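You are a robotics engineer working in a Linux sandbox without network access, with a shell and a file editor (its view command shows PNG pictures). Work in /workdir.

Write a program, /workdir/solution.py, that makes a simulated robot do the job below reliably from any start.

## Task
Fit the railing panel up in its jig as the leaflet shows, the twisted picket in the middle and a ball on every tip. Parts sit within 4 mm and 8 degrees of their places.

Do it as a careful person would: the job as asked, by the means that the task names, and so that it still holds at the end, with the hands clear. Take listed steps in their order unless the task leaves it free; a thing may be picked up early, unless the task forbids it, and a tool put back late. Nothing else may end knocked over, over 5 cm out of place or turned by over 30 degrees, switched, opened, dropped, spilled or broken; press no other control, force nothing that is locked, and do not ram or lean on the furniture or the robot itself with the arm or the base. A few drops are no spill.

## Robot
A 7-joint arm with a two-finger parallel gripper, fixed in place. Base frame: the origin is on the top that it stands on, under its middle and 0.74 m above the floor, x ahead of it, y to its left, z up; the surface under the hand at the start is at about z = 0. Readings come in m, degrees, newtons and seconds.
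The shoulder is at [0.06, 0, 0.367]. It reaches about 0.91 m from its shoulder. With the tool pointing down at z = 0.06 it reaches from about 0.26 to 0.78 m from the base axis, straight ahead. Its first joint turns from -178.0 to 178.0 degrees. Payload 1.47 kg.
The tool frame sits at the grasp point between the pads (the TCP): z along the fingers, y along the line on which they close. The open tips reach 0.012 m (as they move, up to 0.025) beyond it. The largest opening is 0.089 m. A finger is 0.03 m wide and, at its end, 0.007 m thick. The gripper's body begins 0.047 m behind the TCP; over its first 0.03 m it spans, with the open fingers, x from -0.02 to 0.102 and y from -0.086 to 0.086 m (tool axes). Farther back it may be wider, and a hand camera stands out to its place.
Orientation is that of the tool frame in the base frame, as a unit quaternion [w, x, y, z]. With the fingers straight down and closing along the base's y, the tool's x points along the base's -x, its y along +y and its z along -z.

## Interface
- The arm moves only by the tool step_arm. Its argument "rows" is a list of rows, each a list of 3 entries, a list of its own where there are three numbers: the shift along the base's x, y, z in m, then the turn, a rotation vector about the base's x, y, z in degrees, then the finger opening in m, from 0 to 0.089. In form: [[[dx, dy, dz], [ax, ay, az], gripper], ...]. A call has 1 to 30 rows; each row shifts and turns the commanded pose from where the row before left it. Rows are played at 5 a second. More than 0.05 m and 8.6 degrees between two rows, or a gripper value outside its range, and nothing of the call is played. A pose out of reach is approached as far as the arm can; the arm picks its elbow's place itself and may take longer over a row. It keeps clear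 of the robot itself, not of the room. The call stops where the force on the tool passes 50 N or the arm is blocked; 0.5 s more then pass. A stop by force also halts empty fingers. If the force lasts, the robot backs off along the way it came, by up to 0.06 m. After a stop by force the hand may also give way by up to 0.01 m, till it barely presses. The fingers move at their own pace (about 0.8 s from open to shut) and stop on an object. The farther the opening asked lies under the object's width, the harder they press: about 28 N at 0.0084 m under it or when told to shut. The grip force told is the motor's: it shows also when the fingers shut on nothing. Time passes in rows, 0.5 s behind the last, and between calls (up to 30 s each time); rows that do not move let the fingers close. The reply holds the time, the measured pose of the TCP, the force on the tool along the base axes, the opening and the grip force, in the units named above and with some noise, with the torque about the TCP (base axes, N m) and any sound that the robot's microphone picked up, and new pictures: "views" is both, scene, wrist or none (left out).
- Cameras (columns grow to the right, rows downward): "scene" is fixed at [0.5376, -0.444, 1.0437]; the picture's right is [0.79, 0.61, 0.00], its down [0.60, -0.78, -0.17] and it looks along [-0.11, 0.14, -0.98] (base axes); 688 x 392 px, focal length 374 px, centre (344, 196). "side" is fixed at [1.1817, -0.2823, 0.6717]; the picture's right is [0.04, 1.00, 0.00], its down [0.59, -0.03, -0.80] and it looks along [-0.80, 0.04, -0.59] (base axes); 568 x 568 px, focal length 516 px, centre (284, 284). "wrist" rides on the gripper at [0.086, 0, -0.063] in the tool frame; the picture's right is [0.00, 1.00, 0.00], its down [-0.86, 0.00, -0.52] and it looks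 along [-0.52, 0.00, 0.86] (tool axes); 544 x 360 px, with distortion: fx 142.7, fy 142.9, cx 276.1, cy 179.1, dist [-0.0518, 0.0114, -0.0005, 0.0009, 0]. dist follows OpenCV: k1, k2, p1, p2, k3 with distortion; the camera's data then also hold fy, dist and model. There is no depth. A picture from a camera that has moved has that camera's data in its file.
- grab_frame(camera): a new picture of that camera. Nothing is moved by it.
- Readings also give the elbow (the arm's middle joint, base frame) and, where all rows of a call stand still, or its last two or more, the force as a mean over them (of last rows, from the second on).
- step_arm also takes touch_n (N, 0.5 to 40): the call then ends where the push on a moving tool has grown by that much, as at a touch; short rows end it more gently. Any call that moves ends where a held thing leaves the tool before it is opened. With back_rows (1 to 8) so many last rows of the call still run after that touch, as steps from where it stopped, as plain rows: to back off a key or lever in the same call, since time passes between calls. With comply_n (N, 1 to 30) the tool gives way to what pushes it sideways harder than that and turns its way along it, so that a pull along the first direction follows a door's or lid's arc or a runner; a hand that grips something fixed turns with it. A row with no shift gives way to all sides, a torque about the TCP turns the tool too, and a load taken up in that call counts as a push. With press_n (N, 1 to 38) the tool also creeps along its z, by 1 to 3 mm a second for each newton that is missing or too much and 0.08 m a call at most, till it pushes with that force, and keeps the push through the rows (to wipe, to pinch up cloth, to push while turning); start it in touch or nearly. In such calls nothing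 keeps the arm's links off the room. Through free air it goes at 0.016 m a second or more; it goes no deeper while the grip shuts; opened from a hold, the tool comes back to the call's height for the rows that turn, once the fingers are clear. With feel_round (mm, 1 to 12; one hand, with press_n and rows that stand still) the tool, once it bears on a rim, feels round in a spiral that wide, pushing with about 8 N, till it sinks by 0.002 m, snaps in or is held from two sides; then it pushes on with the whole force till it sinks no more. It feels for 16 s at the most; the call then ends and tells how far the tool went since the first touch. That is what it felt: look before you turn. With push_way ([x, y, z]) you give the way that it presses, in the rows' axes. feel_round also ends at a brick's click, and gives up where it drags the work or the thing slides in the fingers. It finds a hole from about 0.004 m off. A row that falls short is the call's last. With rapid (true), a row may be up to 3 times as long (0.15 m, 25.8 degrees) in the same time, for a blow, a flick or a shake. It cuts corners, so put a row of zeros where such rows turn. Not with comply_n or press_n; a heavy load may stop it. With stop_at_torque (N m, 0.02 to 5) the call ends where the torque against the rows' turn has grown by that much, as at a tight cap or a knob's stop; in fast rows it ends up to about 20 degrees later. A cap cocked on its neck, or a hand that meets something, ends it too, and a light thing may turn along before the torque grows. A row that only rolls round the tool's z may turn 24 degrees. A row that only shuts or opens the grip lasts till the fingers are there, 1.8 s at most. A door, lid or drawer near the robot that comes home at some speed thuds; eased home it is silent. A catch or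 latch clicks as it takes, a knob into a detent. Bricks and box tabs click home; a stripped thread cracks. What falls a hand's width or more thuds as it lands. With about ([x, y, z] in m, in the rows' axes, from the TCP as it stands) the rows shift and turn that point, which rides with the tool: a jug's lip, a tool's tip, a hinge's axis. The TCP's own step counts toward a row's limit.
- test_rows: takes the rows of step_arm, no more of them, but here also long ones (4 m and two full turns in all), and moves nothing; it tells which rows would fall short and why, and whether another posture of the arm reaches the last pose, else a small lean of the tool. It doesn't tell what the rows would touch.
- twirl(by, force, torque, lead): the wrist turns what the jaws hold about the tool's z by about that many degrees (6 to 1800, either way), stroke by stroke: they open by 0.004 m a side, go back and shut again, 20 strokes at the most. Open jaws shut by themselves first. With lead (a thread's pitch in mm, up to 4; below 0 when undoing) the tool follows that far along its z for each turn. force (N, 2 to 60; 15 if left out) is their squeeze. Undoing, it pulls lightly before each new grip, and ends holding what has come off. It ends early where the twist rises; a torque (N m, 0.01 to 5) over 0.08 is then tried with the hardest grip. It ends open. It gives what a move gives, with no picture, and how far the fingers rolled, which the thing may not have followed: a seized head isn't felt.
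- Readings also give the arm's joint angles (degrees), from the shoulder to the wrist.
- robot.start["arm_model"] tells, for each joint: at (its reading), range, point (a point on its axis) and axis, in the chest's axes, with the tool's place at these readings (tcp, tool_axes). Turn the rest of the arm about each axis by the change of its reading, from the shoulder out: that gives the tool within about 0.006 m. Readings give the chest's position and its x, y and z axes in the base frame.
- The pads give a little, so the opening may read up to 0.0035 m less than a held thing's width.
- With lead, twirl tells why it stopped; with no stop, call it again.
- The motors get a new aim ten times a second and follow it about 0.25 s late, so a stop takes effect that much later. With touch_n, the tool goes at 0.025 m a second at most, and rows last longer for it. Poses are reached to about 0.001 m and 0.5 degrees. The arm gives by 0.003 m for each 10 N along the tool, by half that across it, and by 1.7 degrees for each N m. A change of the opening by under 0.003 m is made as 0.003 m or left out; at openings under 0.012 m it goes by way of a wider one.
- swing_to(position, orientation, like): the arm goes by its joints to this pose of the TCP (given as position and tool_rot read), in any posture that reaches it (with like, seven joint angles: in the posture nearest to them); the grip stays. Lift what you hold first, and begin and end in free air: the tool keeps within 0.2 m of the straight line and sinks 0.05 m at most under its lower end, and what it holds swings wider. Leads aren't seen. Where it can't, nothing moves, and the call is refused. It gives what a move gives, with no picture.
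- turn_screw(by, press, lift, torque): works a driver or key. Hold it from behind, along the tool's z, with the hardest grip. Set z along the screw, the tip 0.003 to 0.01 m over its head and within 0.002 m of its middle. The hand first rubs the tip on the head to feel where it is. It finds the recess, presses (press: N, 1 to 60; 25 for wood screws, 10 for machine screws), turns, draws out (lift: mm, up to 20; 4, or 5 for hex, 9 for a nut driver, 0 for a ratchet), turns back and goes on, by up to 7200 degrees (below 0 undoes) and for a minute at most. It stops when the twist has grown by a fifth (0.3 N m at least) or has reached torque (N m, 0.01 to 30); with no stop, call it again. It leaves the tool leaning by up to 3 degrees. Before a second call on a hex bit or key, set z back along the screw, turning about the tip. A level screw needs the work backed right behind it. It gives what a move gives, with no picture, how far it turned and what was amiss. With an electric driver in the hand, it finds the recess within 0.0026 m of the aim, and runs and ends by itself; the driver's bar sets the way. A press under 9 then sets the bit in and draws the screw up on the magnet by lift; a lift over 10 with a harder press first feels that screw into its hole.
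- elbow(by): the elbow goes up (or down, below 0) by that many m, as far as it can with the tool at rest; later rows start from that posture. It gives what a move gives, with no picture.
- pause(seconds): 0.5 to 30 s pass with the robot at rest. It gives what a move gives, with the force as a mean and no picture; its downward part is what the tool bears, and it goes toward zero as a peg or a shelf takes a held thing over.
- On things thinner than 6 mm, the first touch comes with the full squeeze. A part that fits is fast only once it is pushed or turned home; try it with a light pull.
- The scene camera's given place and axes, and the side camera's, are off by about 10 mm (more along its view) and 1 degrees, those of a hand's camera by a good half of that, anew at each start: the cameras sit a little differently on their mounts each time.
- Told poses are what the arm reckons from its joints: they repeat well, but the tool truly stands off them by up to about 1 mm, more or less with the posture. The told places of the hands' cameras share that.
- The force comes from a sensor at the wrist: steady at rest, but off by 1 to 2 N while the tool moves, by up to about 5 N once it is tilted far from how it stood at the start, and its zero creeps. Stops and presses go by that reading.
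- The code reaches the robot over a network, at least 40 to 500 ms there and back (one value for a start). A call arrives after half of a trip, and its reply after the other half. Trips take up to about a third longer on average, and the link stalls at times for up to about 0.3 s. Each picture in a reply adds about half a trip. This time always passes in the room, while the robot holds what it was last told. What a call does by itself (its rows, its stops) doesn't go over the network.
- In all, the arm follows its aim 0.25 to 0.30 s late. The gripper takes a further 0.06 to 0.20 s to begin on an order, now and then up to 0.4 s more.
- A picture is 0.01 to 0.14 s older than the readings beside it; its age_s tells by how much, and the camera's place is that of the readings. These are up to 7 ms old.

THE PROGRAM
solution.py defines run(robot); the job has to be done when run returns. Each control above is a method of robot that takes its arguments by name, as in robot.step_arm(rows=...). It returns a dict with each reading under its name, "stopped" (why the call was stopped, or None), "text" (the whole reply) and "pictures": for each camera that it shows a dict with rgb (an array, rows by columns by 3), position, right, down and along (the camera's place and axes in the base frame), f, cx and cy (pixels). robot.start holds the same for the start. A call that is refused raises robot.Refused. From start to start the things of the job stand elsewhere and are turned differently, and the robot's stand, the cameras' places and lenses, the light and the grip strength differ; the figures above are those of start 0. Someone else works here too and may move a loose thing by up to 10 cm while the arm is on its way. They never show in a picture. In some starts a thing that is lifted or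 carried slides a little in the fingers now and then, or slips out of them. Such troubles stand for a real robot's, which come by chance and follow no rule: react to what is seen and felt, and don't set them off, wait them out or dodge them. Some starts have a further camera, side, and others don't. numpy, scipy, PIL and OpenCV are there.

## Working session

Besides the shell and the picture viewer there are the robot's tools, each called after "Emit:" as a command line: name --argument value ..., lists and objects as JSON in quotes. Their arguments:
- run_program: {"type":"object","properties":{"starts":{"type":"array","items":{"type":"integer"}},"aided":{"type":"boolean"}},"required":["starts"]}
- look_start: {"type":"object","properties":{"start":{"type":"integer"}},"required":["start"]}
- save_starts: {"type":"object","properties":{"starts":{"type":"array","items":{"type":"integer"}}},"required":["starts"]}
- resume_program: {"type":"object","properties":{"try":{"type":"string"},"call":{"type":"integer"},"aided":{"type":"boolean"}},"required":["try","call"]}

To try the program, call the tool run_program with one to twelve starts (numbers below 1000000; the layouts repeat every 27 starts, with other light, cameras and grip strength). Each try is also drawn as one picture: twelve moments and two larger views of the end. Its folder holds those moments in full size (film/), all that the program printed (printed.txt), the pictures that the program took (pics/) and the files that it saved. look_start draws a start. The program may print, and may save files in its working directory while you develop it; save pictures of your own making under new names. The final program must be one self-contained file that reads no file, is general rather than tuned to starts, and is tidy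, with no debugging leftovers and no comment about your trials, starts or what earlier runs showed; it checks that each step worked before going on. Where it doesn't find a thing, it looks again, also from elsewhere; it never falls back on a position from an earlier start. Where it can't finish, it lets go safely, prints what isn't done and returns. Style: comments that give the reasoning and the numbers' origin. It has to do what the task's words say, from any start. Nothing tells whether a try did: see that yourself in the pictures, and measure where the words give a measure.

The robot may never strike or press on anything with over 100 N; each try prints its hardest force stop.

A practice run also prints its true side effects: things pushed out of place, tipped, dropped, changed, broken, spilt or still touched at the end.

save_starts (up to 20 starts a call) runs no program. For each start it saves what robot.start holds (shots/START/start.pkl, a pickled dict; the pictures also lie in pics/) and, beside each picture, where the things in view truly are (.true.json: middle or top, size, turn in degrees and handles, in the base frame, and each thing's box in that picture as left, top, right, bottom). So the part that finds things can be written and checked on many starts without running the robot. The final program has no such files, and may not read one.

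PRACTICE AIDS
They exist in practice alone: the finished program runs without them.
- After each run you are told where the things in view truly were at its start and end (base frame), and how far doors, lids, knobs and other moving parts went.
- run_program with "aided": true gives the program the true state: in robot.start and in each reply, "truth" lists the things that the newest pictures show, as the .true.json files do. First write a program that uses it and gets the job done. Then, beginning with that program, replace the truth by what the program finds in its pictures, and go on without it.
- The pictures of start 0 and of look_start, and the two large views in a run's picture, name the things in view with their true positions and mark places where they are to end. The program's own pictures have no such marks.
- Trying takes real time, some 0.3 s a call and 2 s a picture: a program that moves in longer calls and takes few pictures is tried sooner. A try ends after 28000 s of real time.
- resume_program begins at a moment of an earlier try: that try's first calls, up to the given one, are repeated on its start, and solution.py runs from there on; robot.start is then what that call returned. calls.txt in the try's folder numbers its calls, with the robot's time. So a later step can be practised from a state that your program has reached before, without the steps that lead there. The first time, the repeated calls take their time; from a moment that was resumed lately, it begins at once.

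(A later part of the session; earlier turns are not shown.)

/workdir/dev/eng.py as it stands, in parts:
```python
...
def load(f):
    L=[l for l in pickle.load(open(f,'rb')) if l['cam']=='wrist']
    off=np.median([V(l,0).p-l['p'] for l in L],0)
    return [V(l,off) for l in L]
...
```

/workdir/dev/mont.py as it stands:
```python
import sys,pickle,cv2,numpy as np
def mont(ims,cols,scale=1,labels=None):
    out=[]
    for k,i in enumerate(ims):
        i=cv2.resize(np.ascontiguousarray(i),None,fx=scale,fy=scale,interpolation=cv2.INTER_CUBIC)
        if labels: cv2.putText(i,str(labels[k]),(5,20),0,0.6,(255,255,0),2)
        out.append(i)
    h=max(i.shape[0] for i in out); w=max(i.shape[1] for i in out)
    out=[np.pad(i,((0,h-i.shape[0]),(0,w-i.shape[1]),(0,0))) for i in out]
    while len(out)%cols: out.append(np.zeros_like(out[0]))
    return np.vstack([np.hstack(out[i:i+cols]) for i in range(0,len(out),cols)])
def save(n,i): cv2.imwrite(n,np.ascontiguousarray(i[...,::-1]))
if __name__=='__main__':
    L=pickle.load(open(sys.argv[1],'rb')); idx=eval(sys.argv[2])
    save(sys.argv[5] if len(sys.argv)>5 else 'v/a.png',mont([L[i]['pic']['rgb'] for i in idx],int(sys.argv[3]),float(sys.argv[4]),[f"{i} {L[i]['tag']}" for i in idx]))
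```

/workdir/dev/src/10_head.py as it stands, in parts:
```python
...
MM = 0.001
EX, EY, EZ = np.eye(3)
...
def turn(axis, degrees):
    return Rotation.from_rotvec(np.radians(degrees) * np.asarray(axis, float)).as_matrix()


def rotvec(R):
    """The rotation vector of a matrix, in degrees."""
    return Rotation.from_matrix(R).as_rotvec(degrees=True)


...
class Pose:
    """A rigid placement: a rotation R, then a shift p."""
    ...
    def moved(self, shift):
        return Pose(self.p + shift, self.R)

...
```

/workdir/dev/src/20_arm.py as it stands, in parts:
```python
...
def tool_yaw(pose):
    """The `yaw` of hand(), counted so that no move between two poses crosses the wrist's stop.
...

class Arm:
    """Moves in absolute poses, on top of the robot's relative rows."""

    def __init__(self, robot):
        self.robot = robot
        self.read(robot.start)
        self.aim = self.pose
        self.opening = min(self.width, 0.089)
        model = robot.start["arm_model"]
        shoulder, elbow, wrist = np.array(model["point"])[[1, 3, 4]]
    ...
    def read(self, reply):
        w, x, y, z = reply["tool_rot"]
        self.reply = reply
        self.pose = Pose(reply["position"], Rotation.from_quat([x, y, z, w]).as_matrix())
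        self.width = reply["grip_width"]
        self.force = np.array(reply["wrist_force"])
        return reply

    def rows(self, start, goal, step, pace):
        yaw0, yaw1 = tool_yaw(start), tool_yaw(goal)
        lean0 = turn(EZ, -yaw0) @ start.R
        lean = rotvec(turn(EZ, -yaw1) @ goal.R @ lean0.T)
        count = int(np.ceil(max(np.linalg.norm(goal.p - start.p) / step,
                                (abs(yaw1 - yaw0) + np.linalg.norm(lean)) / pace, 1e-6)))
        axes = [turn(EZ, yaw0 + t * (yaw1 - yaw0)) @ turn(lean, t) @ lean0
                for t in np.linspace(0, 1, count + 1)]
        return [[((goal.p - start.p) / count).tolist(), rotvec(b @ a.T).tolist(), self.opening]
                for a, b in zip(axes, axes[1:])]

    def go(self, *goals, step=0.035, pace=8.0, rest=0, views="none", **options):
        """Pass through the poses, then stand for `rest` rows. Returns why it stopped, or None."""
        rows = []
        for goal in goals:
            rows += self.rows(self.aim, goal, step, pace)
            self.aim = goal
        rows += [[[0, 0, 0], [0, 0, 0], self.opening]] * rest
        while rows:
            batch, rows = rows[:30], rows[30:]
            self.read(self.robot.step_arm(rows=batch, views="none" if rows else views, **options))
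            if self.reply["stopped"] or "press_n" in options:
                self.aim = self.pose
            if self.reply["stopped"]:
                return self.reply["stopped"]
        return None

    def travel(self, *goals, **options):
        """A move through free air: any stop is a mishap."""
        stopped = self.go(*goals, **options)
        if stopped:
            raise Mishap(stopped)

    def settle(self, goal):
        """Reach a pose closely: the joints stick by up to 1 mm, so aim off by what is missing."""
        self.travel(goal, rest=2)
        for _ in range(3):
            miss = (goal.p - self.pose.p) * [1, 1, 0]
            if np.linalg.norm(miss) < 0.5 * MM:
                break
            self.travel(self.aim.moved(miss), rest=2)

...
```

```bash
cd /workdir && cat dev/collect.py | head -400; cat dev/lib.py; cat dev/t9.py; ls; ls tries 2>/dev/null | tail -40
```

```text
import pickle
np.set_printoptions(suppress=True,linewidth=170,precision=1)
LOG=[]
def run(robot):
    try: job(robot)
    except Mishap as e: print('MISHAP',len(LOG),e)
    finally: pickle.dump(LOG,open('log.pkl','wb'))
def job(robot):
    a=Arm(robot); T={}
    rd=a.read
    def read(r):
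        for l in r['text'].split('\n'):
            if ':' not in l or 'sound' in l or 'hear' in l: print('TEXT',len(LOG),l)
        return rd(r)
    a.read=read
    def things(r):
        t=r.get('truth'); return (t['things'] if isinstance(t,dict) else t) or []
    def log(tag):
        r=a.reply; LOG.append(dict(tag=tag,cam='wrist',pic=r['pictures']['wrist'],p=a.pose.p,R=a.pose.R,g=a.width,truth=things(r),q=r['joint angles'],elbow=r['elbow'])); return things(r)
    def look(tag,*g): a.travel(*g,rest=2,views='wrist'); return log(tag)
    def P(x,y,z,yaw,lean=0): return Pose([x,y,z],hand(yaw,lean))
    def near(ts,name,p):
        ts=[t for t in ts if name in t['name']]; return min(ts,key=lambda t:np.linalg.norm(np.array(t['centre'])[:2]-p[:2]))
    print('start',a.pose.p*1000,a.reply['joint angles'])
    a.travel(a.pose.at(max(0.42,a.pose.p[2])))
    a.read(robot.swing_to(position=[0.45,-0.3,0.40],orientation=[0,1,0,0],like=[-34,0,0,100,0,70,-34])); a.aim=a.pose; print(a.reply['joint angles'],a.reply['stopped'])
    X,Y=0.43,-0.264; al=[]
    for v in [(0.0,-0.04,0.28,180,20),(0.17,0.08,0.26,180,25),(0.17,-0.12,0.26,180,25),(0.24,0.06,0.27,90,20),(-0.04,0.02,0.28,90,20)]: al+=look('survey',P(X+v[0],Y+v[1],*v[2:]))
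    for v in [(0,0.0,0.14,90,30),(0,0.02,0.12,90,0),(0.02,0,0.13,0,0),(0.04,0,0.13,135,0),(0.03,0,0.12,180,0),(0.1,0,0.14,180,30)]: look('cal',P(X+v[0],Y+v[1],*v[2:]))
    for v in [(-0.2,-0.03,0.26,180,0),(-0.20,-0.06,0.26,135,0),(-0.19,-0.03,0.26,0,0)]: look('rack',P(X+v[0],Y+v[1],*v[2:]))
    def held(tag,name,*g):
        t=near(look(tag,*g),name,a.pose.p); d=a.pose.inv()(t['centre'])
        if tag=='grip': T['d']=d; T['w']=a.width
        elif tag!='in' and (np.linalg.norm(d-T['d'])>0.002 or abs(a.width-T['w'])>0.0006): print('  SLIP',len(LOG)-1,tag,name,T['d']*1000,d*1000,t['yaw'],t['tilt'],'w',a.width); T['d']=d; T['w']=a.width
        return t
    def rail(name,w,zg,ztop,depth,force):
        c=np.array(near(al,name,[0,0])['centre']); yaw=near(al,name,[0,0])['yaw']; a.opening=w+0.012
        a.travel(a.aim.at(0.27)); a.travel(P(c[0],c[1],0.27,180+yaw))
        for z in(0.16,0.08,0.08):
            t=near(look('hover',P(c[0],c[1],z,180+yaw)),name,c); c=np.array(t['centre']); yaw=t['yaw']
        a.settle(P(c[0],c[1],c[2]+0.05,180+yaw)); a.feel([0,0,zg-0.05],5,step=0.004); look('open'); a.jaws(w-0.012); held('grip',name)
        if a.width<w-0.005: raise Mishap('missed')
        a.travel(a.aim.moved([0,0,0.04]),step=0.01); a.travel(a.aim.at(ztop+0.06)); t=held('carry',name,P(X,Y,ztop+0.06,180))
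        e=np.array([X,Y,ztop+0.012])-t['centre']; a.settle(a.pose.moved(e)); held('over',name); z=a.pose.p[2]
        g=a.aim
        for o in [(0,0),(1.2,0),(-1.2,0),(0,1.2),(0,-1.2)]:
            a.settle(g.moved([o[0]*MM,o[1]*MM,0])); a.feel([0,0,-0.045],force); print(name,o,'depth %.1f'%((z-a.pose.p[2])*1000),a.reply['wrist_torque'])
            if z-a.pose.p[2]>depth: break
            a.go(a.aim.at(z))
        if z-a.pose.p[2]<depth: raise Mishap('not in')
        look('in'); a.jaws(w+0.015); look('after',a.aim.moved([0,0,0.08]))
    rail('tube',0.030,0.016,0.034,0.024,8)
    for v in [(0,0.0,0.13,180,0),(0,0.02,0.13,90,0)]: look('tube',P(X+v[0],Y+v[1],*v[2:]))
    for y,x,name,lean in [(-0.374,0.56,'post',0),(-0.324,0.30,'post',0),(-0.174,0.365,'plain',30),(-0.224,0.43,'twisted',17),(-0.274,0.495,'plain',0)]:
        a.opening=0.04; a.travel(a.aim.at(0.26),P(0.30,Y,0.26,0,lean)); t=near(look('hover',P(0.17,y,0.235,0,lean)),name,[0.17,y])
        c=t['centre']; a.settle(P(c[0],c[1],0.2,0,lean)); a.feel([0,0,-0.038],5,step=0.004); look('open'); a.jaws(0); held('grip',name)
        a.travel(a.aim.moved([0,0,0.035]),step=0.01); lane=Y+(0.06 if y>Y else -0.06)
        a.travel(a.aim.at(0.235),P(0.23,lane,0.235,0,lean)); held('carry',name,P(x,lane,0.235,0,lean)); t=held('carry',name,P(x,Y,0.235,0,lean))
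        a.settle(a.pose.moved(np.array([x,Y,0.122])-t['centre'])); held('over',name); z=a.pose.p[2]
        a.feel([0,0,-0.03],8); 
        if z-a.pose.p[2]<0.02: raise Mishap('not in')
        look('in'); a.jaws(0.04); look('after',a.aim.at(0.26))
    def row(tag):
        for v in [(0,0.0,0.25,45,0),(0,0.0,0.25,90,0),(0,0,0.25,135,0),(0.05,-0.05,0.25,180,0)]: look(tag,P(X+v[0],Y+v[1],*v[2:]))
    row('row')
    todo={n:sorted({tuple(t['centre']) for t in al if n in t['name']}) for n in('shoe','large','small')}
    def small(name,x,w,zc):
        c=np.array(todo[name].pop())
        if np.hypot(*c[:2])>0.765: return
        a.opening=w+0.016; a.travel(a.aim.at(0.28))
        def G(z): return P(c[0],c[1],z,180+heading(c),np.clip((np.hypot(*c[:2])-0.74)*270,0,38))
        a.travel(G(0.28))
        for z in(0.16,0.085,0.085): t=near(look('hover',G(z)),name,c); c=np.array(t['centre'])
        lean=np.clip((np.hypot(*c[:2])-0.74)*270,0,38)
        g=G(zc); g=g.moved(-g.R[:,2]*lean*1e-4) if name!='shoe' else G(0.005+0.015*np.sin(np.radians(lean))*0.6).moved(-g.R[:,2]*0.022)
        a.settle(g.moved([0,0,0.04])); a.feel([0,0,-0.04],5,step=0.004); look('open'); a.jaws(w-0.012); held('grip',name)
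        if a.width<w-0.007: raise Mishap('missed')
        a.travel(a.aim.moved([0,0,0.04]),step=0.01); a.travel(a.aim.at(0.28)); t=held('carry',name,P(x,Y,0.28,40,lean))
        a.settle(a.pose.moved(np.array([x,Y,0.192+t['size'][2]/2])-t['centre'])); t=held('over',name); z=a.pose.p[2]-0.004
        a.feel([0,0,-0.014],2); d=[z-a.pose.p[2]]; ab=np.array(t['centre'])-a.pose.p; ab[2]=0
        for k in range(2):
            if d[-1]>0.006: break
            r=a.read(robot.step_arm(rows=[[[0,0,0],[0,0,2],a.opening]]*30,press_n=3,push_way=[0,0,-1],stop_at_torque=0.06,about=ab.tolist())); d.append(z-a.pose.p[2]); ab=turn(EZ,60)@ab
        a.aim=a.pose; pass
        if d[-1]<0.005: raise Mishap('not in')
        a.go(Pose(a.aim.p,turn(EZ,-3)@a.aim.R)); a.feel([0,0,-0.05],4); held('in',name)
        a.jaws(w+0.016); look('after',a.aim.at(0.28))
    small('shoe',0.495,0.029,0); small('shoe',0.365,0.029,0); row('row')
    rail('flat',0.025,0.022,0.186,0.02,8); row('row')
    small('large',0.56,0.036,0.034); small('large',0.30,0.036,0.034)
    for x in(0.365,0.43,0.495): small('small',x,0.024,0.029)
    for v in [(0,0.0,0.29,90,0),(0,-0.02,0.29,90,-25)]: look('end',P(X+v[0],Y+v[1],*v[2:]))
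import glob,pickle,sys,time
sys.path.insert(0,'/workdir/dev')
from mont import mont,save
for f in sorted(glob.glob('/workdir/dev/src/*.py')): exec(compile(open(f).read(),f,'exec'))
np.set_printoptions(suppress=True,linewidth=170,precision=1)
KINDS={'tube':TUBE,'flat':FLAT,'post':POST,'plain':PLAIN,'twisted':TWISTED,'shoe':SHOE,'large':LARGE,'small':SMALL}
def truth(l):
    out=[]
    for t in l['truth']:
        for k,K in KINDS.items():
            if k in t['name']:
                c=np.array(t['centre'],float)
                if K in(SHOE,LARGE,SMALL) and t['tilt']<20: c[2]-=t['size'][2]/2
                th=Thing(K,Pose(c,turn(EZ,t['yaw']))); th.t=t; out.append(th)
    return out
def loadrun(run,cal=True):
    L=pickle.load(open(f'/workdir/runs/{run}/log.pkl','rb')); eye=Eye(Pose(L[0]['p'],L[0]['R']),L[0]['pic'])
    mk=lambda l: View(eye,l['pic'],l['p'],l['g'])
    v=mk(L[0]); jig=blue_plates(v)[0][1]; eye.wood=wood_colour(v,jig); j0=jig
    if cal: jig,s=calibrate([mk(l) for l in L if l['tag'] in('survey','cal')][:11],jig); print(run,'jig',j0.p*1000,jig.p*1000,'%.2f'%heading(jig.R[:,0]),'mount',(eye.mount.p-eye.told.p)*1000,rotvec(eye.mount.R@eye.told.R.T)*10,'sup %.2f'%s)
    return L,mk,eye,jig
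def draw(v,things,sc=3,held=False,box=None,r=2):
    im=cv2.resize(np.clip(v.data['rgb']*(170/v.eye.wood.max())*(0.6+0.4*v.clear[...,None]),0,255).astype(np.uint8),None,fx=sc,fy=sc,interpolation=cv2.INTER_CUBIC); al=[]
    for t in things:
        P,uv,n=silhouette(v,t.kind,(v.eye.mount if held else v.camera).inv()@t.pose); al.append(uv)
        for a in uv: cv2.circle(im,tuple(((a+.5)*sc-.5).round().astype(int)),1,(0,255,0),-1)
    if box=='auto':
        c=np.clip(v.pixels((v.eye.mount if held else v.camera).inv()(things[0].middle)),40,[500,320]).astype(int); box=(c[0]-40,c[1]-40,c[0]+40,c[1]+40)
    return im[box[1]*sc:box[3]*sc,box[0]*sc:box[2]*sc] if box else im
RUNS=['018_start1','018_start9','021_start20','021_start12','021_start5','021_start23']
from lib import *
import json
class R: start=pickle.load(open('/workdir/shots/0/start.pkl','rb'))
arm=Arm(R); print(arm.shoulder*1000,arm.upper_arm,arm.forearm,arm.behind,arm.aside)
L,mk,eye,jig=loadrun('021_start12'); S=Survey([mk(l) for l in L[:5]],jig)
panel=[Thing(JIG,jig),Thing(FLAT,jig.at(.172))]+[Thing(K,Pose(jig([PITCH*(i-2),0,.098]))) for i,K in enumerate((POST,PLAIN,TWISTED,PLAIN,POST))]+[Thing(K,Pose(jig([PITCH*(i-2),0,.176]))) for i,K in enumerate((LARGE,SMALL,SMALL,SMALL,LARGE))]
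for s in range(27):
    if s==24: continue
    T=[t for t in truth({'truth':json.load(open(f'/workdir/shots/{s}/pics/000_side.true.json'))['things']}) if t.kind in FITTINGS]; o=''
    for t in T:
        if t.t['tilt']: continue
        t0=time.time(); room=Room(arm,S,S.heights(panel+[x for x in T if x is not t])); G=grips(t); e=room.ease([p for _,p in G],t.kind.width+.016); c=np.array([c for c,_ in G])+100*np.clip(1-e,0,9); i=c.argmin()
        if c[i]>12: o+=' %s(%.0f,%.0f) e%.1f l%.0f y%.0f'%(t.kind.name[:2],*t.pose.p[:2]*1000,e[i],np.degrees(np.arccos(-G[i][1].R[2,2])),wrap(tool_yaw(G[i][1])-heading(t.pose.p)-180))
    print(s,o)
print(time.time()-t0)
__pycache__
dev
pics
runs
shots
solution.py
start0
v
```

View /workdir/start0/pics/000_scene.png

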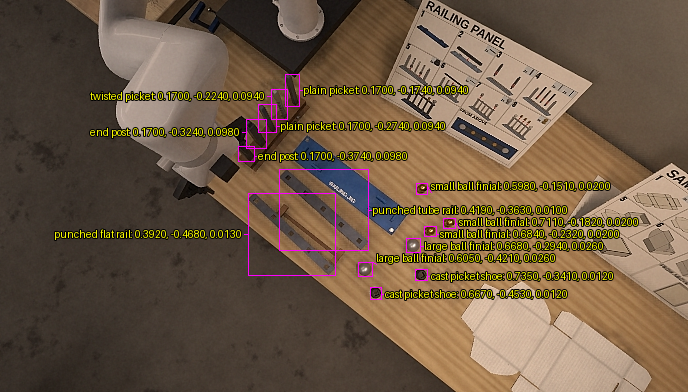

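View /workdir/start0/pics/000_side.png

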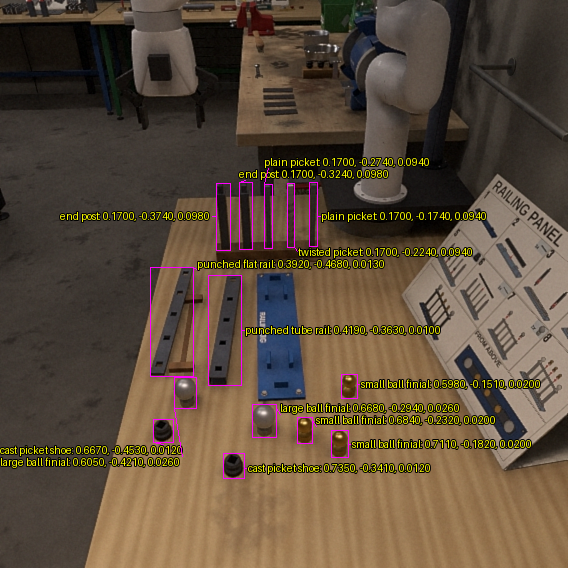

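```bash
cd /workdir && python3 - <<'E'
import re
def sub(f,a,b):
    s=open(f).read(); assert a in s,(f,a); open(f,'w').write(s.replace(a,b,1))
# --- arm: path between poses as a function of its own
sub('dev/src/20_arm.py','''class Arm:
''','''def between(start, goal, step, pace):
    """Poses from start to goal, both included, at most `step` m and `pace` degrees apart."""
    yaw0, yaw1 = tool_yaw(start), tool_yaw(goal)
    lean0 = turn(EZ, -yaw0) @ start.R
    lean = rotvec(turn(EZ, -yaw1) @ goal.R @ lean0.T)
    count = int(np.ceil(max(np.linalg.norm(goal.p - start.p) / step,
                            (abs(yaw1 - yaw0) + np.linalg.norm(lean)) / pace, 1e-6)))
    return [Pose(start.p + t * (goal.p - start.p), turn(EZ, yaw0 + t * (yaw1 - yaw0)) @ turn(lean, t) @ lean0)
            for t in np.linspace(0, 1, count + 1)]


class Arm:
''')
s=open('dev/src/20_arm.py').read()
a=s.index('    def rows(self'); b=s.index('    def go(self')
s=s[:a]+'''    def rows(self, start, goal, step, pace):
        poses = between(start, goal, step, pace)
        return [[(b.p - a.p).tolist(), rotvec(b.R @ a.R.T).tolist(), self.opening]
                for a, b in zip(poses, poses[1:])]

'''+s[b:]
s=s.replace('''            miss = (goal.p - self.pose.p) * [1, 1, 0]
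            if np.linalg.norm(miss) < 0.5 * MM:
                break
            self.travel(self.aim.moved(miss), rest=2)''','''            miss, skew = (goal.p - self.pose.p) * [1, 1, 0], goal.R @ self.pose.R.T
            if np.linalg.norm(miss) < 0.5 * MM and np.linalg.norm(rotvec(skew)) < 0.4:
                break
            self.travel(Pose(self.aim.p + miss, skew @ self.aim.R), rest=2)''')
open('dev/src/20_arm.py','w').write(s)
E
cat dev/mont.py | head -30; cat dev/exp1.py | head -40; ls runs | tail -20; python3 - <<'E'
import pickle
s=pickle.load(open('/workdir/shots/0/start.pkl','rb'))
print(s.keys()); print(s['arm_model'])
E
```

```text
import sys,pickle,cv2,numpy as np
def mont(ims,cols,scale=1,labels=None):
    out=[]
    for k,i in enumerate(ims):
        i=cv2.resize(np.ascontiguousarray(i),None,fx=scale,fy=scale,interpolation=cv2.INTER_CUBIC)
        if labels: cv2.putText(i,str(labels[k]),(5,20),0,0.6,(255,255,0),2)
        out.append(i)
    h=max(i.shape[0] for i in out); w=max(i.shape[1] for i in out)
    out=[np.pad(i,((0,h-i.shape[0]),(0,w-i.shape[1]),(0,0))) for i in out]
    while len(out)%cols: out.append(np.zeros_like(out[0]))
    return np.vstack([np.hstack(out[i:i+cols]) for i in range(0,len(out),cols)])
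def save(n,i): cv2.imwrite(n,np.ascontiguousarray(i[...,::-1]))
if __name__=='__main__':
    L=pickle.load(open(sys.argv[1],'rb')); idx=eval(sys.argv[2])
    save(sys.argv[5] if len(sys.argv)>5 else 'v/a.png',mont([L[i]['pic']['rgb'] for i in idx],int(sys.argv[3]),float(sys.argv[4]),[f"{i} {L[i]['tag']}" for i in idx]))
import pickle
def run(robot):
    a=Arm(robot); LOG=[]
    def look(tag,*g):
        a.travel(*g,rest=2,views='wrist'); r=a.reply
        LOG.append(dict(tag=tag,pic=r['pictures']['wrist'],p=a.pose.p,R=a.pose.R,g=a.width,truth=[],q=r['joint angles'],elbow=r['elbow']))
        t=r['time']; r=robot.elbow(by=0.2); print(LOG[-1]['q'],r['joint angles'],r['stopped'],round(r['time']-t,1),np.round((np.array(r['position'])-a.pose.p)*1000,1),[l for l in r['text'].split('\n') if 'elbow' in l and not l.startswith('elbow:')])
    def P(u,v,z,yaw,lean=0): return Pose([.43+u,-.264+v,z],hand(yaw,lean))
    a.travel(a.pose.at(max(0.42,a.pose.p[2])))
    a.read(robot.swing_to(position=[0.45,-0.3,0.40],orientation=[0,1,0,0],like=[-34,0,0,100,0,70,-34])); a.aim=a.pose
    look('survey',P(-.03,0,.28,180,20))
    for v in [(-.04,0,.12,180,30),(0,-.03,.12,270,30),(0,-.055,.09,270,0),(.06,0,.08,180,0),(0,.055,.09,90,0),(0,.03,.12,90,30),(.04,0,.12,0,30),(-.06,0,.08,0,0)]: look('cal',P(*v))
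    pickle.dump(LOG,open('log.pkl','wb'))
010_start0
011_start0
012_start0
013_start0
014_start0
015_start0
016_start0
017_start0
018_start1
018_start9
019_start1
020_start1
021_start12
021_start20
021_start23
021_start5
022_start1
022_start12
022_start23
023_start23
dict_keys(['stopped', 'text', 'time', 'position', 'tool_rot', 'wrist_force', 'wrist_torque', 'grip_width', 'finger_force', 'joint angles', 'elbow', 'chest position', 'chest axes', 'pictures', 'arm_model'])
{'at': [-65.43, 1.95, 0.51, 109.23, -0.02, 68.82, 115.07], 'range': [[-175.0, 175.0], [-116.0, 118.0], [-175.0, 175.0], [-3.0, 181.0], [-175.0, 175.0], [-95.0, 178.0], [-175.0, 175.0]], 'point': [[0.06, 0.0, 0.0], [0.06, 0.0, 0.0], [0.0642, -0.0091, 0.2929], [0.0864, -0.0566, 0.2911], [0.2337, -0.3712, 0.2396], [0.2337, -0.3712, 0.2396], [0.2659, -0.44, 0.1426]], 'axis': [[0.0, 0.0, 1.0], [0.9094, 0.4158, 0.0], [0.0142, -0.031, 0.9994], [0.9057, 0.424, 0.0003], [0.3954, -0.8444, -0.3614], [0.9056, 0.4241, 0.0], [-0.0001, 0.0, -1.0]], 'slides': [False, False, False, False, False, False, False], 'tcp': [0.2659, -0.44, -0.0072], 'tool_axes': [[-1.0, -0.0004, 0.0001], [-0.0004, 1.0, 0.0], [-0.0001, 0.0, -1.0]]}
```

```bash
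cd /workdir && grep -rh "fall short\|test_rows" runs/*/printed.txt runs/*/calls.txt 2>/dev/null | cut -c1-400 | sort | uniq | head -12; grep -rh "SLIP\|MISHAP\|TEXT" runs/*/printed.txt | cut -c1-220 | head -40
```

```text
13 38.2 s test_rows
14 38.5 s test_rows
15 38.9 s test_rows
16 39.3 s test_rows
17 39.6 s test_rows
{'stopped': None, 'text': 'would fall short: row 2 (row 2: the arm is stretched; short by 0.167 m and 10.0 degrees; no clear posture reaches the last pose from here)', 'would fall short': 'row 2 (row 2: the arm is stretched; short by 0.167 m and 10.0 degrees; no clear posture reaches the last pose from here)'}
  SLIP 74 carry shoe [-0.8  1.1 15.1] [-0.4 -0.9 15.1] -111.0 0 w 0.0288
  SLIP 128 over small [0.4 0.6 8.2] [-0.6 -0.9  9.1] -97.0 1 w 0.0239
TEXT 77 heard: thud
  SLIP 30 over post [-0.9  0.5 63.7] [-1.   0.3 66.4] 0.0 0 w 0.0198
TEXT 77 heard: thud
  SLIP 87 carry flat [-0.1  0.3 22.5] [-0.3  0.3 25. ] 0.0 3 w 0.025
MISHAP 19 stopped in row 4: the held thing left the tool; the commanded pose is now the measured one
```

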